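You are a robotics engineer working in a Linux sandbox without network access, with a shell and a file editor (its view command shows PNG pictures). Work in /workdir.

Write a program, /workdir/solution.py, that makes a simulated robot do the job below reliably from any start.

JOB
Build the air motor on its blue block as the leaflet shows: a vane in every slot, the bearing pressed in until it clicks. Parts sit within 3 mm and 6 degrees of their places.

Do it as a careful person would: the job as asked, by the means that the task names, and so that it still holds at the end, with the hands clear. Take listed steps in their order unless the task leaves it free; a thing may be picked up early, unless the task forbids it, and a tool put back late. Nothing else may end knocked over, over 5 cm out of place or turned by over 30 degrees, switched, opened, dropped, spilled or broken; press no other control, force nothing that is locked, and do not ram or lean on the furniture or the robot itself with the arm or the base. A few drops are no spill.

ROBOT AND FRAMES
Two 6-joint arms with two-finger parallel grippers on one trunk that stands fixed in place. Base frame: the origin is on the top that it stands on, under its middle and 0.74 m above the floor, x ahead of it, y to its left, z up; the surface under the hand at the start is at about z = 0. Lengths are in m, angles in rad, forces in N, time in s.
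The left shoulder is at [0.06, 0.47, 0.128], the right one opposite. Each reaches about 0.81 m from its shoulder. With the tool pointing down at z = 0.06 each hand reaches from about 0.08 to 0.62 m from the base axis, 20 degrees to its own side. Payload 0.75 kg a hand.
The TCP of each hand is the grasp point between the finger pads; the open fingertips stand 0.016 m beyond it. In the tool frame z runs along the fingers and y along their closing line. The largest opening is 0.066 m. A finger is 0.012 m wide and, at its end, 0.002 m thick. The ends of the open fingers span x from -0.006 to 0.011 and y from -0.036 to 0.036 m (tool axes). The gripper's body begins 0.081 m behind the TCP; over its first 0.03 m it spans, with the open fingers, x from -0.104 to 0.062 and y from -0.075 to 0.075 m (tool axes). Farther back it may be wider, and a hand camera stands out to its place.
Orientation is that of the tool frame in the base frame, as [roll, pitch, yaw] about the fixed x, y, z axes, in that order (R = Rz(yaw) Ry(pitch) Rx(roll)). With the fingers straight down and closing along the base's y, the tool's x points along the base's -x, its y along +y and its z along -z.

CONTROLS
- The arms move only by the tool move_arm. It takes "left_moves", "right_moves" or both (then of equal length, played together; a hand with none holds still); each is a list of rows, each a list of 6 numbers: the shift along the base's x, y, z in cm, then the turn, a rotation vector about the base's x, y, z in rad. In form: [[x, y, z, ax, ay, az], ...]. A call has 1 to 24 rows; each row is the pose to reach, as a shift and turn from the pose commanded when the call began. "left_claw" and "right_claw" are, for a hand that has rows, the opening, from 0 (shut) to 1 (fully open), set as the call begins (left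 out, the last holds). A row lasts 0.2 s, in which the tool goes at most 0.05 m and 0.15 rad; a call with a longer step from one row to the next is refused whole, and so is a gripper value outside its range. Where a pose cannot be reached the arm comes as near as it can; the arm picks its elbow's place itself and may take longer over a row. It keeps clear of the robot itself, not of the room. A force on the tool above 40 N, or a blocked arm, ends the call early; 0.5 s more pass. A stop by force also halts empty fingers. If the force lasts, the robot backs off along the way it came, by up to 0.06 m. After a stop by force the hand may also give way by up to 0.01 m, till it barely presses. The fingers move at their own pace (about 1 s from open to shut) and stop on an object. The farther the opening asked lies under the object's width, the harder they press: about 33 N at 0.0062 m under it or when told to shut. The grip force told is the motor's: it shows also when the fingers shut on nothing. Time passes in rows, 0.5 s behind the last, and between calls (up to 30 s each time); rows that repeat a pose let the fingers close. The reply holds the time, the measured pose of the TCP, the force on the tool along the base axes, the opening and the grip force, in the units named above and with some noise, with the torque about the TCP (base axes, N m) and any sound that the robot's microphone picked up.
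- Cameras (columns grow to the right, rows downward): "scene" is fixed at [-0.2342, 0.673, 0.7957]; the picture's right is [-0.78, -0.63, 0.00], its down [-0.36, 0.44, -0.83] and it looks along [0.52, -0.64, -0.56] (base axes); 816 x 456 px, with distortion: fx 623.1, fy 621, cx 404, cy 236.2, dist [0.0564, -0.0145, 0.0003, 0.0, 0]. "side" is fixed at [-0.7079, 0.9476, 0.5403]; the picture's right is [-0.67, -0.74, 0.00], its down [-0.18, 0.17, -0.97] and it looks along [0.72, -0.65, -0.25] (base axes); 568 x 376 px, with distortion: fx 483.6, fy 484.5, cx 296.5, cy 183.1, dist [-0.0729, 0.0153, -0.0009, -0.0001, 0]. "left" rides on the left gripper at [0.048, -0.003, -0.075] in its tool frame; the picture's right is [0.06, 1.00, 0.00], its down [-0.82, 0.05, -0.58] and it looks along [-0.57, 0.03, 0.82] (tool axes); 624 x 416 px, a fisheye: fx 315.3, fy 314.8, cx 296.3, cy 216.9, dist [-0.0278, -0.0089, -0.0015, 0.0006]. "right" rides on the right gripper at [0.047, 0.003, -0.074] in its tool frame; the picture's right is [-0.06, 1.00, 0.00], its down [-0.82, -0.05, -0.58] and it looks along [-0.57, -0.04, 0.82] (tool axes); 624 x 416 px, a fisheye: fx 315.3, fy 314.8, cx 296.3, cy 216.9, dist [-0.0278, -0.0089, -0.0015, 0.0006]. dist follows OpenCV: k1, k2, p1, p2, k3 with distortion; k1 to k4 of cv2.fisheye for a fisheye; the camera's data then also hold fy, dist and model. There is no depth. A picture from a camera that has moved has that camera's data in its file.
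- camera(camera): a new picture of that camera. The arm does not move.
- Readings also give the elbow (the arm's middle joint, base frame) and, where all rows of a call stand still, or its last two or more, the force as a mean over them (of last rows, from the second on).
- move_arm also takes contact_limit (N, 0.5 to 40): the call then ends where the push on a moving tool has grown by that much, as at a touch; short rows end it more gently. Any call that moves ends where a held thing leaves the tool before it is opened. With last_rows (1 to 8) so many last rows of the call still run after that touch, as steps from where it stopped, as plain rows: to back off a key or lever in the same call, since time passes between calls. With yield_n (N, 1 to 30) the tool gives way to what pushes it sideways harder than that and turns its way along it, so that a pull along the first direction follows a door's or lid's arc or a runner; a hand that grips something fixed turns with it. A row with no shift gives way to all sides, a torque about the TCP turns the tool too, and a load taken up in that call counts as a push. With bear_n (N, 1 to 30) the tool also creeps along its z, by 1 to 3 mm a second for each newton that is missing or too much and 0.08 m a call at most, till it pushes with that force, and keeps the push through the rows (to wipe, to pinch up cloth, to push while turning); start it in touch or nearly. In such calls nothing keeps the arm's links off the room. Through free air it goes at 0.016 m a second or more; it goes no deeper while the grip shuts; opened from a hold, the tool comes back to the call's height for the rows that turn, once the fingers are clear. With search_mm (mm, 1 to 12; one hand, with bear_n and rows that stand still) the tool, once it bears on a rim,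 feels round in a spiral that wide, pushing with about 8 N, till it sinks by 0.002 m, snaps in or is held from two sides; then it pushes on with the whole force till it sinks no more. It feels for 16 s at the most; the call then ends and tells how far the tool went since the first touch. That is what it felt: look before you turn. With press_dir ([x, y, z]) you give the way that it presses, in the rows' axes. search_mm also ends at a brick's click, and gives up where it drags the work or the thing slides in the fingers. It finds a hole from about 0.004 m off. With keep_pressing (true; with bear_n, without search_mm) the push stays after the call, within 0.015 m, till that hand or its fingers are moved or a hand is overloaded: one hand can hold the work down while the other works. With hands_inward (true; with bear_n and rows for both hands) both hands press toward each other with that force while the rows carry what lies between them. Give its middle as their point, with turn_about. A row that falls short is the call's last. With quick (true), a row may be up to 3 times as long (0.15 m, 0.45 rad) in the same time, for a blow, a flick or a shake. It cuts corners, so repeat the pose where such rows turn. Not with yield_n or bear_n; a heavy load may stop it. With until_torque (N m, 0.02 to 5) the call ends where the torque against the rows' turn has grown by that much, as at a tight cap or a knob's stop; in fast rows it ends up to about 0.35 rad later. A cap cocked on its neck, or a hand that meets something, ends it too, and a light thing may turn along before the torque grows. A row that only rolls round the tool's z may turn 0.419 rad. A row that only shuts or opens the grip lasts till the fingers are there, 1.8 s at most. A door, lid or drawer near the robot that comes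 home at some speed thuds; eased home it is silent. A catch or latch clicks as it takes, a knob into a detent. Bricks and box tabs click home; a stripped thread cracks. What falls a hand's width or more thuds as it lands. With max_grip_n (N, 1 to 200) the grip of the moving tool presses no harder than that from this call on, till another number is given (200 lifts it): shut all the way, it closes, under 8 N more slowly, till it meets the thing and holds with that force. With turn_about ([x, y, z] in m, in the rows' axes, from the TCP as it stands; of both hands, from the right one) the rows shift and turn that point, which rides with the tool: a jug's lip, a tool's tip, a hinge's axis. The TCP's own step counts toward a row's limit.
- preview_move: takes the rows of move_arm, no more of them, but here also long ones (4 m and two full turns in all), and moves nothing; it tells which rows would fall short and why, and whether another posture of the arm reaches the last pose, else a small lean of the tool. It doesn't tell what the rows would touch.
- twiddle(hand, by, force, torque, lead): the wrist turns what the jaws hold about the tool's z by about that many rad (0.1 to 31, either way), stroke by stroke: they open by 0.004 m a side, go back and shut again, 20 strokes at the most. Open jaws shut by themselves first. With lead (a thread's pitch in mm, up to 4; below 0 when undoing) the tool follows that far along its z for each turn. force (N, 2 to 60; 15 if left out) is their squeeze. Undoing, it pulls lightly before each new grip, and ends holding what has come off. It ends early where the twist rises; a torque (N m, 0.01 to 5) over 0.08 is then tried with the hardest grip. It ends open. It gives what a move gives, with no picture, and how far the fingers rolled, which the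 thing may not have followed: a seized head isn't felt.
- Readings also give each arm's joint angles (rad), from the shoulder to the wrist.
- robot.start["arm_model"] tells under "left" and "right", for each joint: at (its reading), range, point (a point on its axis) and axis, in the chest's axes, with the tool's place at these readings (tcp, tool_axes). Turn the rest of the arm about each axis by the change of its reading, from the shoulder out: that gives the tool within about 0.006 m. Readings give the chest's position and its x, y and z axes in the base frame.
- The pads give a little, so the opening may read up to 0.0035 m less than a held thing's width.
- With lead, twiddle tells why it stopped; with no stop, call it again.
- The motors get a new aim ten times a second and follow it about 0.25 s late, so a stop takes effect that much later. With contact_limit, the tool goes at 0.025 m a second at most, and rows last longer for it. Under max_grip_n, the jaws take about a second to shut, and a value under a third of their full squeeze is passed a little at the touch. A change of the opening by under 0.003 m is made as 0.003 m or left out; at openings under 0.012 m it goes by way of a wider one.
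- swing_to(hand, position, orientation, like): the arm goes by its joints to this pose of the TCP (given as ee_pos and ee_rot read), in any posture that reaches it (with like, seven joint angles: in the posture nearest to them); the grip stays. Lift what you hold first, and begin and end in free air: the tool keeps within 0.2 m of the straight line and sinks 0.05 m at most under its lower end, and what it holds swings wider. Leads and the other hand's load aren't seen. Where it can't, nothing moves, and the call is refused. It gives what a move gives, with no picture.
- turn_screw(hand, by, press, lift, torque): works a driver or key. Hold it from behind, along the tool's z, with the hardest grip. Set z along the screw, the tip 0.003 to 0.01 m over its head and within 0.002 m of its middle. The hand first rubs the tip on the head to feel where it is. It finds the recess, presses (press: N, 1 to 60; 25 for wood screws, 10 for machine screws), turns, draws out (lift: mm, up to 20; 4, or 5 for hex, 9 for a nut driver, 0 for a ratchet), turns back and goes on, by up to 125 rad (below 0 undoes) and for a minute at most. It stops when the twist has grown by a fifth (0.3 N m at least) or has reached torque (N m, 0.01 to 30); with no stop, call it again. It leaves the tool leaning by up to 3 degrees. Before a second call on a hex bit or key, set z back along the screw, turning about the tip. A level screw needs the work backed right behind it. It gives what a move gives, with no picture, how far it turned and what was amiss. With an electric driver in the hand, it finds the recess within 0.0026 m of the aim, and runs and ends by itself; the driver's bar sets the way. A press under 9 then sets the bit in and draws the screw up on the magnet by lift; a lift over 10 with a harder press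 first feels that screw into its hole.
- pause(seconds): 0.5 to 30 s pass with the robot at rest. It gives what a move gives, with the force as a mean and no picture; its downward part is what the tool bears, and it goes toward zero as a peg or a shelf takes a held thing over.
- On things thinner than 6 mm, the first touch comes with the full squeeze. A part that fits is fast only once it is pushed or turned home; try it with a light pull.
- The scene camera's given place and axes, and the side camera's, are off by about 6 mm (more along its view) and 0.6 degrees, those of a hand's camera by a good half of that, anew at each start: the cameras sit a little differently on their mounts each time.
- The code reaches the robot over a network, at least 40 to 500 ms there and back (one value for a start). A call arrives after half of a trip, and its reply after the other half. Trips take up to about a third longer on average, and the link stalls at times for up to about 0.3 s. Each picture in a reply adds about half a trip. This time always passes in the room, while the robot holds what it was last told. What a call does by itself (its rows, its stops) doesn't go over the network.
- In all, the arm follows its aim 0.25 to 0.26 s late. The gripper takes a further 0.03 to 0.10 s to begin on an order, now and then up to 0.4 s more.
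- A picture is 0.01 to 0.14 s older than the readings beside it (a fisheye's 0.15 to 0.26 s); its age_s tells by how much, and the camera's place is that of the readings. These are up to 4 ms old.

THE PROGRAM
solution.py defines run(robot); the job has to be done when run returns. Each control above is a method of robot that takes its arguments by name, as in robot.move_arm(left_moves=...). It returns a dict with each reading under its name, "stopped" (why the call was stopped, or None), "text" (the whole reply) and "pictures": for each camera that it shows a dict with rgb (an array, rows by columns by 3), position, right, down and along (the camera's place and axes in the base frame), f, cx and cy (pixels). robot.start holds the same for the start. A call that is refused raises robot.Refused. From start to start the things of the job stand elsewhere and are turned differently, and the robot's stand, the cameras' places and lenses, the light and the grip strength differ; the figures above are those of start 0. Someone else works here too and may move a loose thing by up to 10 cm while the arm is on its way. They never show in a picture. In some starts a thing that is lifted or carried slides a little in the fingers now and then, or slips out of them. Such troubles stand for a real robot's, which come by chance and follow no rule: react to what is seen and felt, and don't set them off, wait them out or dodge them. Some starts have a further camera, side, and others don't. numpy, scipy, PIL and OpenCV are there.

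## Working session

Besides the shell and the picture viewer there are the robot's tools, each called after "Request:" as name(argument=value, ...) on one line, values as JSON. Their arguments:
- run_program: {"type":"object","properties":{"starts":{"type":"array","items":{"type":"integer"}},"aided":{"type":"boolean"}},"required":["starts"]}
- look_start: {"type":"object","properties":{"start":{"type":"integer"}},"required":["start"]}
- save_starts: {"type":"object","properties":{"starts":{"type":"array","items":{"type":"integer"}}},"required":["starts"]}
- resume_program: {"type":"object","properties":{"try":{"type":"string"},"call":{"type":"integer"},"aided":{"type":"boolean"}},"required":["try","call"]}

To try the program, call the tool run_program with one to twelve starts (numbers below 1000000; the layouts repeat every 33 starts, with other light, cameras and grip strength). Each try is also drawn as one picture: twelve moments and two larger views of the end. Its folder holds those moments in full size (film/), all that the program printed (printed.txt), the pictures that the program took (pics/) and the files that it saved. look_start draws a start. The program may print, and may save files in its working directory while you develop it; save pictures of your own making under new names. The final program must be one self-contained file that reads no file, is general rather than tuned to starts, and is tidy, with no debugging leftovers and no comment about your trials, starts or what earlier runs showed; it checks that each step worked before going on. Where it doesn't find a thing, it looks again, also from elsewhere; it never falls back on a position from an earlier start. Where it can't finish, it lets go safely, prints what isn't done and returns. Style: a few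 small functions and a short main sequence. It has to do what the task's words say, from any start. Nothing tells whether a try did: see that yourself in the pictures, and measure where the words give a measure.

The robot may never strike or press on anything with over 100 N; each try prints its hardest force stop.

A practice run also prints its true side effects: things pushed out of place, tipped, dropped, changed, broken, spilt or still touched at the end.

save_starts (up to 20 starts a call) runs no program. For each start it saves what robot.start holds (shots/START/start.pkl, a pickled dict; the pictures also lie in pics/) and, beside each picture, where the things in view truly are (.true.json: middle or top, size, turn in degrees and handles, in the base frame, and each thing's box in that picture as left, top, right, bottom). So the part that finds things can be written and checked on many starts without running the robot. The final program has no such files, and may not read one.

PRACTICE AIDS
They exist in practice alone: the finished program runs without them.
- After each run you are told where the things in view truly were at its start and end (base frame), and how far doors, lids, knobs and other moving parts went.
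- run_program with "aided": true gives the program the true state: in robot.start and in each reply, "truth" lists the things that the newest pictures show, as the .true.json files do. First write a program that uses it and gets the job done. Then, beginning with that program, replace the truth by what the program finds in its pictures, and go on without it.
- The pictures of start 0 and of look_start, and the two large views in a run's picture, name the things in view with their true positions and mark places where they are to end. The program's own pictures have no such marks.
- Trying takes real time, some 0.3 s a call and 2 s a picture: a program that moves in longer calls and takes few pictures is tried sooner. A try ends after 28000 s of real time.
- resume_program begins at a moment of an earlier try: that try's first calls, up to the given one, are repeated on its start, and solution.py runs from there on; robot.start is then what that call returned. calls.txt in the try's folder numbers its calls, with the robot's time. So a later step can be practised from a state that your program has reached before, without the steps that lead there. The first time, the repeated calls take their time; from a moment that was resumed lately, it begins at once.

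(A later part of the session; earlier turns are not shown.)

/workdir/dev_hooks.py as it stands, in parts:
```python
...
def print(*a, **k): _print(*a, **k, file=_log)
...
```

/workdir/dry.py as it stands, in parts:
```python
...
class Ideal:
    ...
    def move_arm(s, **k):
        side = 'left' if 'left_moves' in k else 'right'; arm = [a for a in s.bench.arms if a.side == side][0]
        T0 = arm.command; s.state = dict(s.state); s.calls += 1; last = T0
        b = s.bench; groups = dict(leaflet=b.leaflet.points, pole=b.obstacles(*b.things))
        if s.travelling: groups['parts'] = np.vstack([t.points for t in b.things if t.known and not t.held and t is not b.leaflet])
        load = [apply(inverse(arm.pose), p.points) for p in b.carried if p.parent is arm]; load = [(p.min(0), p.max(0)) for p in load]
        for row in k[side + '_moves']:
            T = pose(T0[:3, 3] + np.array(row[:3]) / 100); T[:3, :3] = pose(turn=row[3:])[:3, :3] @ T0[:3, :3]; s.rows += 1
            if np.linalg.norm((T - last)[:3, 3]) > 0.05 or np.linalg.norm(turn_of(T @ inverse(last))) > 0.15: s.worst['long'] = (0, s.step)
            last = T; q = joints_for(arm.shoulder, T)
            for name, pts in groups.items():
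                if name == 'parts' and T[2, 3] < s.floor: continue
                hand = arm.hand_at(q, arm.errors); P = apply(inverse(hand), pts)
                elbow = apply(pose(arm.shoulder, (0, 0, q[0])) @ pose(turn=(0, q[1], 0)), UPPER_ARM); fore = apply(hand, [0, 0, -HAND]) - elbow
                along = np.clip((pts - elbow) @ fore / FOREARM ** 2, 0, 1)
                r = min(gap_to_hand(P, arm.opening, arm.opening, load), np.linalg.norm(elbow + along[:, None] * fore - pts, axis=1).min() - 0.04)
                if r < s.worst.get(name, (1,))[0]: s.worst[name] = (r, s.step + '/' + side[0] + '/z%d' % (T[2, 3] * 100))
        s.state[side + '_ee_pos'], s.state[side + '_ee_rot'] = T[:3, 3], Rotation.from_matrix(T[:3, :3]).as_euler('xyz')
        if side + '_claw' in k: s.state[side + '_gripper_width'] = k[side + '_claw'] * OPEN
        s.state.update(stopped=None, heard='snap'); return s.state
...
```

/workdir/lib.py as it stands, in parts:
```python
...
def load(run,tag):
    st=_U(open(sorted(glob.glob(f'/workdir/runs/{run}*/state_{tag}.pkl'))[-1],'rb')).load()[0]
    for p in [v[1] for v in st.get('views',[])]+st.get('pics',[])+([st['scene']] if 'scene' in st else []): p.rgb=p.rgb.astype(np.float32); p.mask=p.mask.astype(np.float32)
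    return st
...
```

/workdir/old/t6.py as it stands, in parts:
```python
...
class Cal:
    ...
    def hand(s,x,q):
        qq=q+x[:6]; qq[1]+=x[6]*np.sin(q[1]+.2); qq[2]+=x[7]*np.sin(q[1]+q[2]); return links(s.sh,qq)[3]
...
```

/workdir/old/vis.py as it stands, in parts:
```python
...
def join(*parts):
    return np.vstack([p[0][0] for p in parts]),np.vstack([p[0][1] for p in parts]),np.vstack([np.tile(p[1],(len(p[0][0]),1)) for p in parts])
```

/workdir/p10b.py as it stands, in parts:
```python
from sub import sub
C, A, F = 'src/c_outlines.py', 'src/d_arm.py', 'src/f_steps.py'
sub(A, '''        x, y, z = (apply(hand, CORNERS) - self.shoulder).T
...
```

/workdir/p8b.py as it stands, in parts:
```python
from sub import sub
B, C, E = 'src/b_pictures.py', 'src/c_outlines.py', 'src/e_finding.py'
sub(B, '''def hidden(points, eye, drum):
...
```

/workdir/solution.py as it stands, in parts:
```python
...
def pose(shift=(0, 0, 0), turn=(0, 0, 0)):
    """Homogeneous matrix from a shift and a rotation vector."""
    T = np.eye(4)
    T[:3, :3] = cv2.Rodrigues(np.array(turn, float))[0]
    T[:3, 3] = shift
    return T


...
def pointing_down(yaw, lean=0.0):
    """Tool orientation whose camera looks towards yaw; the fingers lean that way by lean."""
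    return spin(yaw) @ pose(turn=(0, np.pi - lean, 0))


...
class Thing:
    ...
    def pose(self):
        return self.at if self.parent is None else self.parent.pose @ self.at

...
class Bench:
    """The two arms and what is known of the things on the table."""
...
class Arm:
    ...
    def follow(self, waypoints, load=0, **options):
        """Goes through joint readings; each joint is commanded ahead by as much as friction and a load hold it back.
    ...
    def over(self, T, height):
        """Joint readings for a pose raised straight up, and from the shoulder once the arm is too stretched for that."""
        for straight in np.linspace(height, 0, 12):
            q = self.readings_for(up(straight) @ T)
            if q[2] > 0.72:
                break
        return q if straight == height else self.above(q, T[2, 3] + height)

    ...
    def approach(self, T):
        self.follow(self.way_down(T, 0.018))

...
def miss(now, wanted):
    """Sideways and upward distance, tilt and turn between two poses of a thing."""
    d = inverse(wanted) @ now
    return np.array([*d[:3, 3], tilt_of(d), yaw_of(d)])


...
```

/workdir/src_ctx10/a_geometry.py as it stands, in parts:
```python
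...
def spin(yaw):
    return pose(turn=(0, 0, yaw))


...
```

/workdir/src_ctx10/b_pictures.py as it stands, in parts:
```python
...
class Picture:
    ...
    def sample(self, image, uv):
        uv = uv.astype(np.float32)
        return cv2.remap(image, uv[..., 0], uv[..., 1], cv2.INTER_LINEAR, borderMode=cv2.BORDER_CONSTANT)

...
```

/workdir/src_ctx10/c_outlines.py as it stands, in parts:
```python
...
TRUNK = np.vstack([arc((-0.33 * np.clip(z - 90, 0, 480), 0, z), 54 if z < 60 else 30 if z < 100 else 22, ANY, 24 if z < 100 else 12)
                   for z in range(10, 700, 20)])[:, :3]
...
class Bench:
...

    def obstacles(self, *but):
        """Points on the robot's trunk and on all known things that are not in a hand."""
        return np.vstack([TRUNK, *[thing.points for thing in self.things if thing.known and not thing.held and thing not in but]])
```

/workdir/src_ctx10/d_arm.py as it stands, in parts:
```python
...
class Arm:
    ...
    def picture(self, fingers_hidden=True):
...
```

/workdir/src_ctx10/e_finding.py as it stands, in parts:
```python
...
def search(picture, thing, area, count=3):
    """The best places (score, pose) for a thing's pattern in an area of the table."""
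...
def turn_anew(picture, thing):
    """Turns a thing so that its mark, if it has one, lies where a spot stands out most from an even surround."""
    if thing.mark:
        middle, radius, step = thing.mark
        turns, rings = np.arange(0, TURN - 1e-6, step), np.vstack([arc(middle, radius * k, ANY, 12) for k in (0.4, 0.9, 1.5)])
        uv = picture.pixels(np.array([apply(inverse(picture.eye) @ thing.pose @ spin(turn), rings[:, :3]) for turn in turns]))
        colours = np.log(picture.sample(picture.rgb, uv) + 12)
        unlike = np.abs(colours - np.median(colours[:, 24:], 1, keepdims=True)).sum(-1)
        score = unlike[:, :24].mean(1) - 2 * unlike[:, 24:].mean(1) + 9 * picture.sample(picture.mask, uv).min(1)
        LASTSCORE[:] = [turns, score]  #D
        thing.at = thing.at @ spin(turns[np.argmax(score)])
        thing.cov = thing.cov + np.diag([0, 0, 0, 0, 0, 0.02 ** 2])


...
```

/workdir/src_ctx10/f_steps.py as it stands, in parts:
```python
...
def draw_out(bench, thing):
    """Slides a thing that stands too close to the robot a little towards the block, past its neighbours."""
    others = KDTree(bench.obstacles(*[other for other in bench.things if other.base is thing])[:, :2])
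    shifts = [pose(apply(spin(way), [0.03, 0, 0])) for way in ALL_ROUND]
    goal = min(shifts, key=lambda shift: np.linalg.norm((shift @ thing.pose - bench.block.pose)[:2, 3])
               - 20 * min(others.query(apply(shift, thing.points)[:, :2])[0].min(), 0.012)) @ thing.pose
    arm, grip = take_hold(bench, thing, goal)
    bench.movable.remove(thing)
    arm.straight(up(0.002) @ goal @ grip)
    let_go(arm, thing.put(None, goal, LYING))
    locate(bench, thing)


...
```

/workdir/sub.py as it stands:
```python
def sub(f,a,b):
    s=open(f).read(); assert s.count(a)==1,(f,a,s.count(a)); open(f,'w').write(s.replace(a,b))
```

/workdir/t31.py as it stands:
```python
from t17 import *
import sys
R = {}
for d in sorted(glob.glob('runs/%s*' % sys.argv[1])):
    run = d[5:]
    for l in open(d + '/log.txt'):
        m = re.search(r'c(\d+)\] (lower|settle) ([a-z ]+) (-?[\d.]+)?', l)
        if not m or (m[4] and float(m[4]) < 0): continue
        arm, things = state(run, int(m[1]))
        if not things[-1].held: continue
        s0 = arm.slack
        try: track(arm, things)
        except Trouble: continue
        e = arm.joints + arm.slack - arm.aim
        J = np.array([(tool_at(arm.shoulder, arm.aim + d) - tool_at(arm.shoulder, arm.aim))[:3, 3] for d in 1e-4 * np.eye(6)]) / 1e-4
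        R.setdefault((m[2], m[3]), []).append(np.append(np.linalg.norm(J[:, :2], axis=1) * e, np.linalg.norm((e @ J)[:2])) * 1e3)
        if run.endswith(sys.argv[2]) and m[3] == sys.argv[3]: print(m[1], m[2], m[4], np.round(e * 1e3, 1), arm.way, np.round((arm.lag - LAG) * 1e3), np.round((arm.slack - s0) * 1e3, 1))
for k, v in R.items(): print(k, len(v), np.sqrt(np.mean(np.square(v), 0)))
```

```bash
cd /workdir && cat > p1.py <<'E'
from sub import sub
sub('src/e_finding.py', """        thing.at = thing.at @ spin(turns[np.argmax(score)])
        thing.cov = thing.cov + np.diag([0, 0, 0, 0, 0, 0.02 ** 2])
""", """        if score.max() > 0.15 or not thing.held:
            thing.at = thing.at @ spin(turns[np.argmax(score)])
        thing.cov = thing.cov + np.diag([0, 0, 0, 0, 0, 0.02 ** 2])
""")
sub('src/e_finding.py', "unlike[:, 24:].mean(1) + 9 * picture.sample(picture.mask, uv).min(1)", "unlike[:, 24:].mean(1) - 9 * (1 - picture.sample(picture.mask, uv).min(1))")
sub('src/c_outlines.py', """        \"\"\"Points on the robot's trunk and on all known things that are not in a hand.\"\"\"
        return np.vstack([TRUNK, *[thing.points for thing in self.things if thing.known and not thing.held and thing not in but]])
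""", """        \"\"\"Points on the robot's trunk and on the known things that are not in a hand, but for one and what it bears.\"\"\"
        return np.vstack([TRUNK, *[thing.points for thing in self.things
                                   if thing.known and not thing.held and but not in (thing, thing.base)]])
""")
sub('src/c_outlines.py', "def obstacles(self, *but):", "def obstacles(self, but=None):")
sub('src/f_steps.py', "bench.obstacles(*[other for other in bench.things if other.base is thing])", "bench.obstacles(thing)")
E
PYTHONPATH=. python p1.py; sed -i 's/pole=b.obstacles(\*b.things)/pole=TRUNK/' dry.py; grep -n "obstacles(" src/*.py; ./lg.sh 058_start89 'xxxx' 200 | sed -n '/STEP set_pin/,$p' | head -70
```

```text
src/c_outlines.py:262:    def obstacles(self, but=None):
src/d_arm.py:243:        room = partial(self.clearance, obstacles=self.bench.obstacles(), load=[(points.min(0), points.max(0)) for points in load])
src/e_finding.py:65:    outward, obstacles = bearing_of(point - arm.shoulder), arm.bench.obstacles()
src/f_steps.py:31:    obstacles, slender = bench.obstacles(part), 0 < part.width < 0.005
src/f_steps.py:121:    strains = [strain(arm, view, arm.bench.obstacles()) for view in views]
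src/f_steps.py:282:    others = KDTree(bench.obstacles(thing)[:, :2])
src/f_steps.py:310:    arm, obstacles = part.parent, bench.obstacles()
src/f_steps.py:337:    obstacles = arm.bench.obstacles()
STEP set_pin
 guesses pin stand [0.6,0.94]
[20 c94] spot pin stand True 91 89 [0.39 0.43] true-off [1 -5] 0
plan pin left 0.86 lean 0.15 [-1.11 -0.06 2.32 0.06 0.74 0.25] [-1.03 0.62 1.21 -0.03 1.39 2.12]
[21 c97] settle pin [1.2 -1.5 10.9 8.9 -2.6] [(47,47),(45,41)]
[22 c99] settle pin [-0.7 -1.1 0.5 5.6 6.7] [(54,54),(45,41)]
[23 c102] round [-0.7 -0.62 -0.31 3.19 2.61] [(47,47),(45,45)]
 width 0.0028 32.8
[24 c105] held 40 39 [-0.34 -0.11 -0.14 6.48 -0.38] true [-1 5 -0] tilt 0
[25 c108] peek pin 41 41 [0.04 0.01 -0.12 0.76 0.15] true [-2 5 -1] tilt 1 
[26 c110] settle pin [1.1 -0.6 7.5 6.3 -7.9] [(108,99),(41,40)]
[27 c112] settle pin [1.1 0.9 -2.2 4.6 6.1] [(100,88),(41,38)]
[28 c114] settle pin [-1.6 -0.8 3.6 4 0.9] [(101,93),(41,39)]
[29 c116] settle pin [-0.2 -0.9 -0.9 2.5 -5.6] [(96,83),(41,41)]
[30 c118] lower pin 12.4 [0.3 -0.4 1.6 6.4 -3.8] 1.5 [(91,77),(32,31)] true [-2 5 -0] tilt 0
[31 c120] push 0 [0.39 0.08 14.23] [2.95 3.97 3.5] [-7.7,10.6,0.8] [1 -5 6 -1 -4 4] ['pin [0 25 63] -90/1']
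[32 c122] push 2.5 [0.01 0.09 11.53] [3.12 0.82 6.73] [5.4,-10.9,12.3] [2 -3 -0 -2 3 2] ['pin [0 25 60] -90/0']
[33 c124] push 2.5 [-0.04 0.1 9.57] [-1.29 -0.35 -3.13] [5.9,-10.0,12.3] [2 -1 -0 -2 3 -2] ['pin [0 25 58] -91/0']
[34 c126] push 2.5 [-0.06 0.02 9.19] [-1.31 -2.28 -3.25] [5.6,-10.2,13.0] [2 -2 2 -2 0 -0] ['pin [0 25 58] -91/0']
[35 c128] push 5.0 [-0.07 0.06 7.73] [-2.43 -2.72 -2.54] [4.8,-7.3,13.6] [1 -3 3 -1 -0 2] ['pin [0 25 56] -91/0']
[36 c130] push 5.0 [-0.07 0.06 7.72] [-2.35 -2.79 -2.42] [-3.6,5.7,10.1] [1 -5 6 -1 -4 3] ['pin [0 25 56] -91/0']
[37 c132] push 7.5 [-0.06 0.06 7.67] [-0.67 -0.78 -2.9] [-5.7,9.1,11.6] [1 -8 8 -0 -5 5] ['pin [0 25 56] -91/0']
[38 c134] push 10.0 [-0.02 -0.13 7.67] [-0.71 -0.92 -2.74] [0.9,-3.1,20.0] [1 -9 8 0 -4 6] ['pin [0 25 56] -91/1']
[39 c136] eased [-0.04 -0.02 7.65] [-0.9 -0.92 -4.08] [7.2,-13.3,10.7] ['pin [0 25 56] -91/0']
[40 c138] eased [-0.03 -0 7.65] [-0.7 -0.7 -2.35] [3.1,-6.8,7.7] ['pin [0 25 56] -91/0']
[42 c144] placed pin [-0.2 -0.1 0.5 3.87 -0.06] [(141,137),(49,43)] ['pin [0 25 56] -91/0',[]]
CHECKPOINT s4 call 144
STEP set_cylinder
 guesses cylinder [0.6,0.81,0.8]
[43 c147] spot cylinder True 143 119 [0.26 -0.29] true-off [2 -3] 1
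plan cylinder left 0.71 lean 0.15 [-0.83 0.6 1.32 0.03 1.09 0.54] [-1.06 0.54 1.33 -0.04 1.35 2.1]
[44 c150] settle cylinder [-1.4 0.5 12.3 13.4 -0.2] [(143,113)]
[45 c152] settle cylinder [-1.3 -1.1 -0.6 1.2 -3.2] [(143,115)]
[46 c154] settle cylinder [-0 2.3 -0.1 4.7 0.7] [(142,114)]
[47 c156] settle cylinder [1.5 1 -1.5 6.4 2.8] [(142,109)]
[48 c159] round [-0.96 0.51 1.06 5.08 0.47] [(135,106)]
 width 0.057 32.7
[50 c162] guesses cylinder [0.81,0.73,0.73,0.22,0.73,0.73,0.29,0.11]
 held 124 93 [0.17 -0.05 -0.16 5.68 -6.59] true [-2 4 0] tilt 2
[52 c165] guesses cylinder [0.89,0.83,0.83,0.18,0.83,0.83,0.36,0.14]
 peek cylinder 125 105 [0.01 0.02 0.03 1.18 2.74] true [-2 4 -1] tilt 2 (49,47,array([0.07,25.11,90.96]))
[53 c167] settle cylinder [-0.1 -0.6 6.6 4.1 -1] [(83,81),(125,106)]
[54 c169] settle cylinder [-0.6 0.6 -0.7 2.4 2.1] [(81,74),(125,104)]
[55 c171] settle cylinder [-0.9 -1.3 -3 3.7 -6.8] [(81,74),(125,104)]
[56 c173] settle cylinder [1.6 0.1 5.9 2.9 2.6] [(82,78),(125,102)]
[57 c175] settle cylinder [-0.3 1 2.6 2.9 -3.2] [(81,76),(125,107)]
[58 c177] settle cylinder [0.1 -0.2 -3.8 2.2 3.3] [(81,74),(125,95)]
[59 c179] lower cylinder 60.0 [0.4 0.4 0.1 4.2 2.1] 3.5 [(80,75),(125,59)] true [-2 4 -2] tilt 1
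[60 c181] lower cylinder 55.5 [0.5 0.5 3.5 7.2 -1.1] 7.2 [(80,71),(125,21)] true [-1 4 -1] tilt 3
 AGAIN
[62 c184] peek cylinder 122 105 [-0.9 1.38 -0.22 46.52 -58.87] true [-2 4 -1] tilt 3 (49,48,array([-0.17,27.8 ,90.88]))
[63 c186] settle cylinder [-0.7 -1.1 5.2 8.1 -2.2] [(80,74),(122,103)]
[64 c188] settle cylinder [-0.2 0.9 -0 3.3 5.1] [(80,73),(122,104)]
[65 c190] settle cylinder [0 0.9 4.6 5.5 -4.9] [(80,75),(122,102)]
[66 c192] settle cylinder [-0.3 -0.8 -0.6 2.9 3.2] [(81,75),(122,103)]
[67 c194] settle cylinder [-0.2 -0.4 0.2 0.5 -3.5] [(81,78),(122,103)]
[68 c196] lower cylinder 60.0 [-0.9 0.3 1.2 2.2 -2] 1.3 [(80,76),(122,104)] true [-2 5 -2] tilt 0
[69 c198] lower cylinder 55.5 [-0.2 1.4 1.5 3 -0.1] 0.9 [(79,72),(122,103)] true [-2 4 -0] tilt 0
[70 c200] lower cylinder 50.0 [-0.5 1.3 1.4 2.5 -2.5] 3.4 [(79,73),(122,102)] true [-2 5 -1] tilt 0
[71 c202] lower cylinder 34.0 [6.3 -4 12.6 20.8 -7.9] 18.8 [(81,77),(122,26)] true [-2 4 -0] tilt 6
 AGAIN
[73 c205] guesses cylinder [0.54,0.74,0.36,0.2,0.74,0.33,0.23,0.29]
[74 c205] peek cylinder 115 88 [-1.43 2.13 0.46 97.61 2.85] true [-1 4 -1] tilt 6 (49,42,array([0.15,25.46,90.91]))
[75 c207] settle cylinder [0 -0.8 10 0.3 9.8] [(93,88),(115,91)]
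[76 c209] settle cylinder [-0.4 0.6 2.3 0.7 -3.3] [(87,83),(115,92)]
[77 c211] settle cylinder [-0.7 -0.4 -6.6 4.3 3.1] [(84,81),(115,91)]
[78 c213] settle cylinder [1.3 0.5 -0.5 3.3 1.3] [(87,83),(115,93)]
[79 c215] settle cylinder [-0.9 -0.7 -2.2 3.9 -0.1] [(86,82),(115,92)]
[80 c217] lower cylinder 60.0 [-0.7 0 1.6 2.7 -5.4] 0.1 [(86,82),(115,91)] true [-1 4 -1] tilt 1
[81 c219] lower cylinder 55.5 [-0.2 0.9 3 6.6 -4.4] 1.0 [(81,79),(115,92)] true [-2 4 -1] tilt 1
```

```bash
cd /workdir; ls v | head -50
```

```text
a.png
b.png
m0.png
m1.png
m2.png
p1.txt
p2.txt
```

```bash
cd /workdir && time OMP_NUM_THREADS=1 python t31.py 058_start89 89 cylinder 2>&1 | head -42
```

```text
167 settle None [ 0.4 -0.3  0.4  0.3  0.7 -0.1] [ 1.  1.  1.  1. -1.  1.] [0. 0. 0. 0. 0. 0.] [ 0.4 -0.3  0.4  0.3  0.7 -0.1]
169 settle None [ 1.  -1.5  4.5  1.2 -5.2 -1.5] [ 1.  1.  1.  1. -1.  1.] [ 0. -0.  0.  0.  1. -0.] [-0.1 -0.1 -0.2  0.  -0.1  0.2]
171 settle None [-0.7 -1.6 12.8  1.6 -6.9  7.1] [ 1.  1.  1.  1. -1.  1.] [ 1. -2.  5.  2. -5. -2.] [-0.1  0.5  0.   0.  -0.2 -0.1]
173 settle None [ -2.7  -0.9 -18.6  -0.   15.8  -6.2] [ 1.  1.  1.  1. -1.  1.] [ 1. -3. 13.  2. -9.  3.] [-0.  -0.4 -0.1 -0.1  0.4 -0.3]
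175 settle None [ 0.4  0.3 -9.6  2.8  8.2  1.2] [ 1.  1.  1.  1. -1.  1.] [-1. -3.  1.  2.  1. -1.] [-0.2  0.5 -0.  -0.  -0.3  0.2]
177 settle None [  0.2   2.1   9.4  -1.7 -10.2  -2.3] [ 1.  1.  1.  1. -1.  1.] [-0. -3. -4.  4.  6. -0.] [ 0.4 -0.2 -0.   0.2  0.2  0.1]
179 lower 60.0 [ 0.3 -1.8  2.5 -1.2 -5.1 -1.8] [ 1.  1.  1.  1. -1.  1.] [-0. -2.  2.  4. -1. -1.] [ 0.1 -0.4  0.1  0.1  0.5  0.1]
181 lower 55.5 [-0.  -5.6 -2.8 -0.2  1.4  1.8] [ 1.  1.  1.  1. -1.  1.] [-0. -3.  4.  3. -5. -2.] [-0.3  0.3 -0.1 -0.3 -0.1 -0.2]
186 settle None [0.1 0.4 0.5 0.2 0.4 0.2] [ 1.  1.  1.  1. -1.  1.] [0. 0. 0. 0. 0. 0.] [0.1 0.4 0.5 0.2 0.4 0.2]
188 settle None [ 0.8 -0.7  1.   1.4 -3.6 -2.5] [ 1.  1.  1.  1. -1.  1.] [0. 0. 1. 0. 0. 0.] [-0.2  0.  -0.1 -0.3 -0.1 -0.3]
190 settle None [  2.2  -2.3 -11.6  -2.3  10.3   5.7] [ 1.  1.  1.  1. -1.  1.] [ 1. -0.  1.  2. -3. -2.] [-0.1 -0.5 -0.4  0.   0.1 -0.1]
192 settle None [-0.5 -0.9  3.7  0.3 -0.6 -3.3] [ 1.  1.  1.  1. -1.  1.] [ 2. -2. -5.  0.  3.  1.] [ 0.3  0.   0.   0.2  0.2 -0.1]
194 settle None [ 0.  -1.1  1.2  0.   1.   3.6] [ 1.  1.  1.  1. -1.  1.] [ 2. -2. -3.  0.  3. -1.] [-0.1  0.1 -0.   0.  -0.  -0.1]
196 lower 60.0 [ 1.7 -3.1  1.   0.6  0.4  3.2] [ 1.  1.  1.  1. -1.  1.] [ 2. -3. -2.  0.  3.  0.] [-0.2 -0.   0.4 -0.   0.5  0. ]
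198 lower 55.5 [ 2.4  0.7 -6.3 -1.1  3.5  2.7] [ 1.  1.  1.  1. -1.  1.] [ 2. -5. -2.  1.  4.  1.] [ 0.1 -0.1 -0.6 -0.1 -0.6 -0.1]
200 lower 50.0 [ 2.7  1.  -6.2 -0.8  3.7  3.7] [ 1.  1.  1.  1. -1.  1.] [ 3. -5. -6.  0.  6.  2.] [ 0.  -0.3  0.3  0.1  0.5  0.2]
202 lower 34.0 [-10.6 -24.   -2.2  -9.2   7.2  -2.4] [-1.  1.  1.  1. -1.  1.] [  4.  -4. -11.   0.   9.   3.] [-0.4 -0.1 -0.2 -0.2 -0.1 -0. ]
207 settle None [-0.  -0.3  0.5  0.1  1.1 -0. ] [ 1.  1.  1.  1. -1.  1.] [0. 0. 0. 0. 0. 0.] [-0.  -0.3  0.5  0.1  1.1 -0. ]
209 settle None [  0.9   1.4 -10.2   0.8   9.8   1. ] [ 1.  1.  1.  1. -1.  1.] [-0. -0.  0.  0.  1. -0.] [ 0.   0.3 -0.4  0.1 -0.4  0. ]
211 settle None [ -0.8   1.6  19.1   3.1 -18.5   1.3] [ 1.  1.  1.  1. -1.  1.] [  1.   1. -10.   1.  11.   1.] [ 0.1 -0.1  0.2 -0.   0.5 -0.2]
213 settle None [-1.5  0.8 -0.1 -0.5 -4.8 -2. ] [ 1.  1.  1.  1. -1.  1.] [ 0.  2.  2.  3. -0.  2.] [-0.3 -0.3 -0.  -0.2  0.4 -0. ]
215 settle None [ 1.9 -0.4  8.6 -1.9 -4.3  3.8] [ 1.  1.  1.  1. -1.  1.] [-0.  2.  2.  3. -3.  1.] [ 0.   0.3 -0.  -0.  -0.1 -0.1]
217 lower 60.0 [ 1.9 -2.7 -0.7 -1.2  3.4  6.5] [ 1.  1.  1.  1. -1.  1.] [ 0.  2.  8.  2. -6.  2.] [ 0.1 -0.2 -0.1  0.1  0.3 -0.1]
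219 lower 55.5 [ 1.6 -3.9 -3.7 -0.6  2.6  5.5] [ 1.  1.  1.  1. -1.  1.] [ 1.  0.  7.  2. -4.  4.] [-0.1  0.3 -0.1 -0.1 -0.3  0. ]
221 lower 50.0 [  2.4  -6.6 -14.6  -9.5   0.4   9.4] [ 1.  1.  1.  1. -1.  1.] [ 1. -2.  5.  1. -2.  5.] [ 0.  -0.   0.3  0.1  0.4  0.1]
226 settle None [ 0.1  0.3 -0.   0.5 -0.   0.6] [ 1.  1.  1.  1. -1.  1.] [0. 0. 0. 0. 0. 0.] [ 0.1  0.3 -0.   0.5 -0.   0.6]
228 settle None [-3.  -1.7 -1.3  1.   3.3 -0.9] [ 1.  1.  1.  1. -1.  1.] [ 0.  0. -0.  0. -0.  1.] [-0.1 -0.9 -0.  -0.5  0.7 -0.6]
230 settle None [ -2.3   5.2 -11.7   2.2   5.6  -5.1] [ 1.  1.  1.  1. -1.  1.] [-3. -1. -1.  1.  3. -0.] [-0.2  0.3  0.1 -0.   0.2  0.1]
232 settle None [ 2.9  5.  13.9  3.1 -9.6  6.1] [ 1.  1.  1.  1. -1.  1.] [-4.  2. -8.  3.  7. -3.] [ 0.1  0.   0.1 -0.   0.4 -0.1]
234 settle None [ 1.5  1.6  1.8 -2.   0.7  4.2] [ 1.  1.  1.  1. -1.  1.] [-2.  5. -0.  5.  1.  0.] [ 0.1 -0.3 -0.   0.   0.3 -0.1]
236 lower 60.0 [  1.1  -0.1 -10.4  -1.2   7.9  -0.2] [ 1.  1.  1.  1. -1.  1.] [-2.  6.  1.  4.  1.  2.] [-0.1  0.4 -0.1 -0.1 -0.3 -0.1]
246 settle None [ 0.2  0.6  0.1  0.4 -0.2  0.3] [ 1. -1.  1.  1. -1.  1.] [0. 0. 0. 0. 0. 0.] [ 0.2  0.6  0.1  0.4 -0.2  0.3]
248 settle None [ 1.4  8.6 -6.5  0.   5.4 -2. ] [ 1.  1.  1.  1. -1.  1.] [ 0.  1.  0.  0. -0.  0.] [-0.3 -0.8 -0.3 -0.6  0.4 -0.5]
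250 settle None [-1.5  0.4  8.8 -2.6 -7.5  3.2] [ 1.  1.  1.  1. -1.  1.] [ 2.  9. -6.  0.  5. -2.] [ 0.3 -0.7 -0.1  0.1  0.6 -0.1]
252 settle None [  0.7  -4.7  13.    3.2 -10.   -1.9] [ 1.  1.  1.  1. -1.  1.] [ 1.  9. -1. -1.  1.  0.] [0.  0.4 0.1 0.2 0.  0.1]
254 settle None [ 1.7 -2.8 -3.9 -2.9  4.3 -0.1] [ 1.  1.  1.  1. -1.  1.] [ 1.  7.  7.  1. -5. -1.] [-0.2 -0.  -0.1 -0.2  0.  -0.2]
256 lower 60.0 [ 1.8 -5.9  6.9 -2.3 -4.6  3.8] [ 1.  1.  1.  1. -1.  1.] [ 2.  5.  4. -0. -2. -1.] [ 0.  -0.3  0.2  0.1  0.7 -0. ]
258 lower 55.5 [ 1.8 -7.4  3.4 -2.8 -4.4  4. ] [ 1.  1.  1.  1. -1.  1.] [ 2.  1.  9. -1. -6.  0.] [-0.2  0.2  0.  -0.1  0.1 -0.2]
260 lower 50.0 [-1.8 -5.2 -0.6 -1.2 -0.6  0.5] [ 1.  1.  1.  1. -1.  1.] [ 3. -5. 11. -2. -9.  1.] [ 0.4  0.4 -0.   0.4 -0.3  0.2]
262 lower 34.0 [-10.7 -19.7 -10.  -13.5  14.   -4.4] [ 1.  1.  1.  1. -1.  1.] [ 2. -8. 11. -2. -9.  2.] [-0.5  0.3 -0.  -0.4 -0.2 -0.1]
267 settle None [-0.7 -0.   0.5 -0.2  0.6 -0.1] [ 1. -1.  1.  1. -1.  1.] [0. 0. 0. 0. 0. 0.] [-0.7 -0.   0.5 -0.2  0.6 -0.1]
269 settle None [ 1.3 -0.1  5.3  0.7 -3.5  4.9] [ 1.  1.  1.  1. -1.  1.] [-1. -0.  0. -0.  1. -0.] [ 0.4 -0.3 -0.4  0.7  0.1 -0. ]
real	0m13.989s
user	0m13.421s
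sys	0m0.464s
```

```bash
cd /workdir && cat > t41.py <<'E'
import re,glob,sys,numpy as np
np.set_printoptions(precision=1,suppress=True,linewidth=200)
for d in sorted(glob.glob('runs/%s*'%sys.argv[1])):
    mv={m[0]:m for m in map(eval,open(d+'/moves.txt'))}
    R={}; k=0; held=False
    for l in open(d+'/log.txt'):
        if 'STEP' in l: held=False
        if ' held ' in l: held=True
        m=re.search(r'c(\d+)\] settle ([a-z ]+) \[([^\]]*)\]',l)
        if not m: k=0; continue
        if k and int(m[1])-1 in mv: R.setdefault(m[2][:3]+'+'*held,[]).append([*map(float,m[3].split()[:3]),mv[int(m[1])-1][4][3]])
        k+=1
    print(d[-2:],' '.join('%s q%.1f n%d %.1f/%.1f;'%(n,np.mean(v,0)[3],len(v),np.sqrt(np.mean(np.square(v),0)[:2].mean()),np.sqrt(np.mean(np.square(v),0)[2])) for n,v in R.items() if len(v)>3))
E
python t41.py 058
```

```text
67 cyl+ q1.2 n5 0.8/2.0; van q2.4 n6 0.5/0.7; van+ q1.3 n13 0.7/1.9;
73 
80 cyl+ q1.6 n4 1.2/0.8; rot+ q1.2 n4 1.5/3.2; van q2.4 n10 0.7/0.6; van+ q1.8 n16 0.9/1.2; bea q2.0 n5 1.2/1.1; bea+ q1.6 n4 0.8/0.9;
82 cyl q1.3 n4 1.0/1.6; cyl+ q1.6 n4 1.4/1.2; rot q1.5 n11 0.9/0.9; rot+ q1.6 n4 1.2/0.8; van q2.4 n10 1.1/0.9; van+ q1.2 n14 1.0/1.6;
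83 van q2.3 n5 0.5/0.8; van+ q1.1 n12 0.6/2.1;
85 cyl+ q0.9 n9 0.8/1.7;
87 pin+ q1.1 n4 1.5/3.1; van q2.6 n8 0.7/1.0; van+ q1.5 n15 0.9/1.1; bea q1.7 n4 1.5/0.7;
89 cyl+ q1.0 n57 0.9/3.0;
91 cyl q1.5 n4 1.0/0.5; cyl+ q1.1 n9 1.1/3.1; rot q1.5 n8 0.6/1.1; van q2.4 n11 1.0/1.1; van+ q1.3 n10 1.0/1.4; fro+ q0.6 n8 1.4/3.2;
92 cyl+ q1.7 n4 1.0/1.5; van q2.5 n9 0.8/1.0; van+ q1.4 n9 1.3/1.6;
93 rot q1.5 n5 0.5/0.9; van q2.7 n11 1.1/0.6; van+ q1.1 n11 0.8/2.2;
97 rot+ q2.2 n4 1.5/0.8;
```

```bash
cd /workdir && cat > dev_rep.py <<'E'
def run(robot):
    import pickle
    b = Bench(robot); arm = b.arms[1]; out = []
    W = np.array([0.009, 0, 0, 0.01, 0, 0.012])
    def prof(T, h, shares, wig):
        wig = list(wig) + [0] * (len(shares) - len(wig))
        return np.array([arm.over(T, h * s) for s in shares]) - np.outer(wig, W)
    for r in (0.55, 0.4):
        T = pose(arm.shoulder * [1, 1, 0] + [r * 0.95, -r * 0.31, 0.13]) @ pointing_down(0.8, 0.0)
        arm.follow([arm.over(T, 0.06), arm.over(T, 0.03)]); arm.approach(T)
        P = dict(A=(0.018, (1, 1, 1, .9, .6, .3, 0), (0, 1, .4)),
                 B=(0.018, (1, 1, 1, *np.linspace(.9, 0, 10)), (0, 1, .4)),
                 C=(0.018, (1, 1, 1, .9, .6, .35, .2, .1, .05, .02, 0), (0, 1, .4)),
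                 D=(0.036, (1, 1, 1, .9, .6, .3, 0), (0, 1, .4)),
                 E=(0.018, (1, 1, 1, .9, .6, .3, 0), (0, 1, 1, .9, .6, .3)),
                 F=(0.018, (1, 1, 1, 1, 0), (0, 2, 2, 2)),
                 G=(0.012, (1, 1, 1, *np.linspace(.9, 0, 16)), (0, 1, 1, *np.linspace(.9, 0, 16))))
        for k in range(7):
            for name, p in P.items():
                arm.follow(prof(T, *p))
                out.append((r, name, arm.joints - arm.aim, miss(arm.reading, T)))
    pickle.dump(out, open('rep.pkl', 'wb'))
E
cat src/*.py | grep -v '#D$' > solution.py; cat dev_rep.py >> solution.py; python -c "import ast;ast.parse(open('solution.py').read())"
```

```text
(no output)
```

Request:
run_program(starts=[89,91,67,82], aided=true)

```text
start 89: the program ran to its end; ended at 369 s after 103 calls; force stops 0; side effects: none; picture: runs/059_start89/film.png
truly, at the start (base frame, m): motor bench block middle [0.287, 0.052, 0.017], turned -116.0 degrees; motor cylinder middle [0.419, 0.088, 0.023], turned -14.0 degrees; dowel pin middle [0.197, 0.206, 0.039], turned -103.0 degrees; motor rotor middle [0.295, 0.17, 0.042], turned 104.0 degrees; rotor vane middle [0.282, -0.105, 0.028], turned -6.0 degrees; rotor vane middle [0.278, -0.141, 0.028], turned -6.0 degrees; rotor vane middle [0.275, -0.177, 0.028], turned -6.0 degrees; rotor vane middle [0.271, -0.213, 0.028], turned -6.0 degrees; rotor vane middle [0.268, -0.249, 0.028], turned -6.0 degrees; rotor vane middle [0.264, -0.284, 0.028], turned -6.0 degrees; front end plate middle [0.429, -0.32, 0.006], turned -7.0 degrees; ball bearing middle [0.425, -0.04, 0.004], turned -38.0 degrees; vane holder middle [0.273, -0.195, 0.009], turned -96.0 degrees; rotor holder middle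 [0.206, 0.243, 0.01], turned -103.0 degrees; air motor leaflet middle [0.609, -0.083, 0.133], turned -90.0 degrees
truly, at the end (base frame, m): motor bench block middle [0.287, 0.052, 0.017], turned -116.0 degrees; motor cylinder middle [0.419, 0.088, 0.023], turned -14.0 degrees; dowel pin middle [0.197, 0.206, 0.039], turned -103.0 degrees; motor rotor middle [0.295, 0.17, 0.042], turned 104.0 degrees; rotor vane middle [0.282, -0.105, 0.028], turned -6.0 degrees; rotor vane middle [0.278, -0.141, 0.028], turned -6.0 degrees; rotor vane middle [0.275, -0.177, 0.028], turned -6.0 degrees; rotor vane middle [0.271, -0.213, 0.028], turned -6.0 degrees; rotor vane middle [0.268, -0.249, 0.028], turned -6.0 degrees; rotor vane middle [0.264, -0.284, 0.028], turned -6.0 degrees; front end plate middle [0.429, -0.32, 0.006], turned -7.0 degrees; ball bearing middle [0.425, -0.04, 0.004], turned -38.0 degrees; vane holder middle [0.273, -0.195, 0.009], turned -96.0 degrees; rotor holder middle [0.206, 0.243, 0.01], turned -103.0 degrees; air motor leaflet middle [0.609, -0.083, 0.133], turned -90.0 degrees

start 91: the program ran to its end; ended at 353 s after 104 calls; force stops 0; side effects: none; picture: runs/059_start91/film.png
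truly, at the start (base frame, m): motor bench block middle [0.293, 0.02, 0.017], turned -144.0 degrees; motor cylinder middle [0.287, -0.219, 0.023], turned -133.0 degrees; dowel pin middle [0.279, 0.205, 0.039], turned -85.0 degrees; motor rotor middle [0.142, 0.16, 0.042], turned -133.0 degrees; rotor vane middle [0.082, -0.125, 0.028], turned 19.0 degrees; rotor vane middle [0.094, -0.159, 0.028], turned 19.0 degrees; rotor vane middle [0.105, -0.194, 0.028], turned 19.0 degrees; rotor vane middle [0.117, -0.228, 0.028], turned 19.0 degrees; rotor vane middle [0.129, -0.262, 0.028], turned 19.0 degrees; rotor vane middle [0.14, -0.296, 0.028], turned 19.0 degrees; front end plate middle [0.194, -0.421, 0.006], turned -159.0 degrees; ball bearing middle [0.36, -0.407, 0.004], turned -137.0 degrees; air motor leaflet middle [0.544, -0.032, 0.133], turned -93.0 degrees; rotor holder middle [0.276, 0.243, 0.01], turned -85.0 degrees; vane holder middle [0.111, -0.211, 0.009], turned -71.0 degrees
truly, at the end (base frame, m): motor bench block middle [0.293, 0.02, 0.017], turned -144.0 degrees; motor cylinder middle [0.287, -0.219, 0.023], turned -133.0 degrees; dowel pin middle [0.279, 0.205, 0.039], turned -85.0 degrees; motor rotor middle [0.142, 0.16, 0.042], turned -133.0 degrees; rotor vane middle [0.082, -0.125, 0.028], turned 19.0 degrees; rotor vane middle [0.094, -0.159, 0.028], turned 19.0 degrees; rotor vane middle [0.105, -0.194, 0.028], turned 19.0 degrees; rotor vane middle [0.117, -0.228, 0.028], turned 19.0 degrees; rotor vane middle [0.129, -0.262, 0.028], turned 19.0 degrees; rotor vane middle [0.14, -0.296, 0.028], turned 19.0 degrees; front end plate middle [0.194, -0.421, 0.006], turned -159.0 degrees; ball bearing middle [0.36, -0.407, 0.004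], turned -137.0 degrees; rotor holder middle [0.276, 0.243, 0.01], turned -85.0 degrees; vane holder middle [0.111, -0.211, 0.009], turned -71.0 degrees; air motor leaflet middle [0.544, -0.032, 0.133], turned -93.0 degrees; rod handle leaflet middle [0.856, 0.27, 0.113], turned 90.0 degrees

start 67: the program ran to its end; ended at 345 s after 104 calls; force stops 0; side effects: none; picture: runs/059_start67/film.png
truly, at the start (base frame, m): motor bench block middle [0.155, 0.015, 0.017], turned -52.0 degrees; motor cylinder middle [0.305, -0.106, 0.023], turned -164.0 degrees; dowel pin middle [0.285, 0.052, 0.039], turned -96.0 degrees; motor rotor middle [0.203, 0.165, 0.02], turned -98.0 degrees; rotor vane middle [0.313, -0.281, 0.028], turned -11.0 degrees; rotor vane middle [0.306, -0.317, 0.028], turned -11.0 degrees; rotor vane middle [0.3, -0.352, 0.028], turned -11.0 degrees; rotor vane middle [0.293, -0.387, 0.028], turned -11.0 degrees; rotor vane middle [0.286, -0.423, 0.028], turned -11.0 degrees; rotor vane middle [0.28, -0.458, 0.028], turned -11.0 degrees; front end plate middle [0.4, -0.215, 0.006], turned -116.0 degrees; ball bearing middle [0.167, -0.269, 0.004], turned 124.0 degrees; rotor holder middle [0.288, 0.09, 0.01], turned -96.0 degrees; air motor leaflet middle [0.584, -0.035, 0.133], turned -99.0 degrees; vane holder middle [0.296, -0.37, 0.009], turned -101.0 degrees
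truly, at the end (base frame, m): motor bench block middle [0.155, 0.015, 0.017], turned -52.0 degrees; motor cylinder middle [0.305, -0.106, 0.023], turned -164.0 degrees; dowel pin middle [0.285, 0.052, 0.039], turned -96.0 degrees; motor rotor middle [0.203, 0.165, 0.02], turned -98.0 degrees; rotor vane middle [0.313, -0.281, 0.028], turned -11.0 degrees; rotor vane middle [0.306, -0.317, 0.028], turned -11.0 degrees; rotor vane middle [0.3, -0.352, 0.028], turned -11.0 degrees; rotor vane middle [0.293, -0.387, 0.028], turned -11.0 degrees; rotor vane middle [0.286, -0.423, 0.028], turned -11.0 degrees; rotor vane middle [0.28, -0.458, 0.028], turned -11.0 degrees; front end plate middle [0.4, -0.215, 0.006], turned -116.0 degrees; ball bearing middle [0.167, -0.269, 0.004], turned 124.0 degrees; rotor holder middle [0.288, 0.09, 0.01], turned -96.0 degrees; vane holder middle [0.296, -0.37, 0.009], turned -101.0 degrees; air motor leaflet middle [0.584, -0.035, 0.133], turned -99.0 degrees

start 82: the program ran to its end; ended at 390 s after 103 calls; force stops 0; side effects: none; picture: runs/059_start82/film.png
truly, at the start (base frame, m): motor bench block middle [0.247, 0.091, 0.017], turned -88.0 degrees; motor cylinder middle [0.448, 0.089, 0.023], turned -174.0 degrees; dowel pin middle [0.276, 0.226, 0.039], turned -77.0 degrees; motor rotor middle [0.364, 0.057, 0.042], turned -120.0 degrees; rotor vane middle [0.091, -0.107, 0.028], turned 27.0 degrees; rotor vane middle [0.107, -0.139, 0.028], turned 27.0 degrees; rotor vane middle [0.124, -0.171, 0.028], turned 27.0 degrees; rotor vane middle [0.14, -0.203, 0.028], turned 27.0 degrees; rotor vane middle [0.157, -0.235, 0.028], turned 27.0 degrees; rotor vane middle [0.173, -0.267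, 0.028], turned 27.0 degrees; front end plate middle [0.297, -0.117, 0.006], turned 157.0 degrees; ball bearing middle [0.128, -0.036, 0.004], turned 1.0 degrees; rotor holder middle [0.267, 0.263, 0.01], turned -77.0 degrees; vane holder middle [0.132, -0.187, 0.009], turned -63.0 degrees; air motor leaflet middle [0.619, -0.047, 0.133], turned -88.0 degrees
truly, at the end (base frame, m): motor bench block middle [0.247, 0.091, 0.017], turned -88.0 degrees; motor cylinder middle [0.448, 0.089, 0.023], turned -174.0 degrees; dowel pin middle [0.276, 0.226, 0.039], turned -77.0 degrees; motor rotor middle [0.364, 0.057, 0.042], turned -120.0 degrees; rotor vane middle [0.091, -0.107, 0.028], turned 27.0 degrees; rotor vane middle [0.107, -0.139, 0.028], turned 27.0 degrees; rotor vane middle [0.124, -0.171, 0.028], turned 27.0 degrees; rotor vane middle [0.14, -0.203, 0.028], turned 27.0 degrees; rotor vane middle [0.157, -0.235, 0.028], turned 27.0 degrees; rotor vane middle [0.173, -0.267, 0.028], turned 27.0 degrees; front end plate middle [0.297, -0.117, 0.006], turned 157.0 degrees; ball bearing middle [0.128, -0.036, 0.004], turned 1.0 degrees; rotor holder middle [0.267, 0.263, 0.01], turned -77.0 degrees; vane holder middle [0.132, -0.187, 0.009], turned -63.0 degrees; air motor leaflet middle [0.619, -0.047, 0.133], turned -88.0 degrees
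```

```bash
cd /workdir && cat > t42.py <<'E'
import pickle,glob,sys,numpy as np
np.set_printoptions(precision=2,suppress=True,linewidth=200)
R={}
for d in sorted(glob.glob('runs/%s*'%sys.argv[1])):
    G={}
    for r,n,e,m in pickle.load(open(d+'/rep.pkl','rb')): G.setdefault((r,n),[]).append(np.append(e,m[:3])*1e3)
    for k,v in G.items(): R.setdefault(k,[]).append(np.var(v,0,ddof=1))
for k,v in R.items(): s=np.sqrt(np.mean(v,0)); print(k,s[:6].round(1),s[6:])
E
python t42.py 059
```

```text
(0.55, 'A') [1.1 5.4 7.2 1.1 5.2 2.2] [0.53 0.48 1.84]
(0.55, 'B') [1.1 3.9 5.2 1.7 4.1 1.7] [0.61 0.48 1.24]
(0.55, 'C') [0.8 4.2 6.2 1.2 4.8 2.5] [0.39 0.41 1.43]
(0.55, 'D') [1.  5.1 6.2 1.2 4.3 2.3] [0.44 0.47 1.49]
(0.55, 'E') [1.5 4.4 6.3 2.  4.5 2.2] [0.66 0.36 1.27]
(0.55, 'F') [1.3 4.7 6.2 1.7 4.3 2.2] [0.62 0.53 1.44]
(0.55, 'G') [1.  5.2 6.6 1.7 5.9 1.5] [0.5  0.4  1.35]
(0.4, 'A') [1.2 2.4 3.5 1.6 3.8 1.8] [0.5  0.6  0.83]
(0.4, 'B') [1.7 1.8 3.1 2.  3.5 3.1] [0.54 0.45 0.61]
(0.4, 'C') [1.4 2.3 2.7 1.9 3.4 2.1] [0.52 0.56 0.65]
(0.4, 'D') [2.4 1.6 3.5 2.2 3.3 3.4] [0.71 0.55 0.72]
(0.4, 'E') [1.5 3.  4.  2.  3.2 2.5] [0.5  0.7  0.66]
(0.4, 'F') [2.5 2.5 4.6 1.8 4.9 3.3] [0.95 0.79 1.  ]
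(0.4, 'G') [1.3 1.8 2.5 2.5 2.9 1.9] [0.41 0.45 0.62]
```

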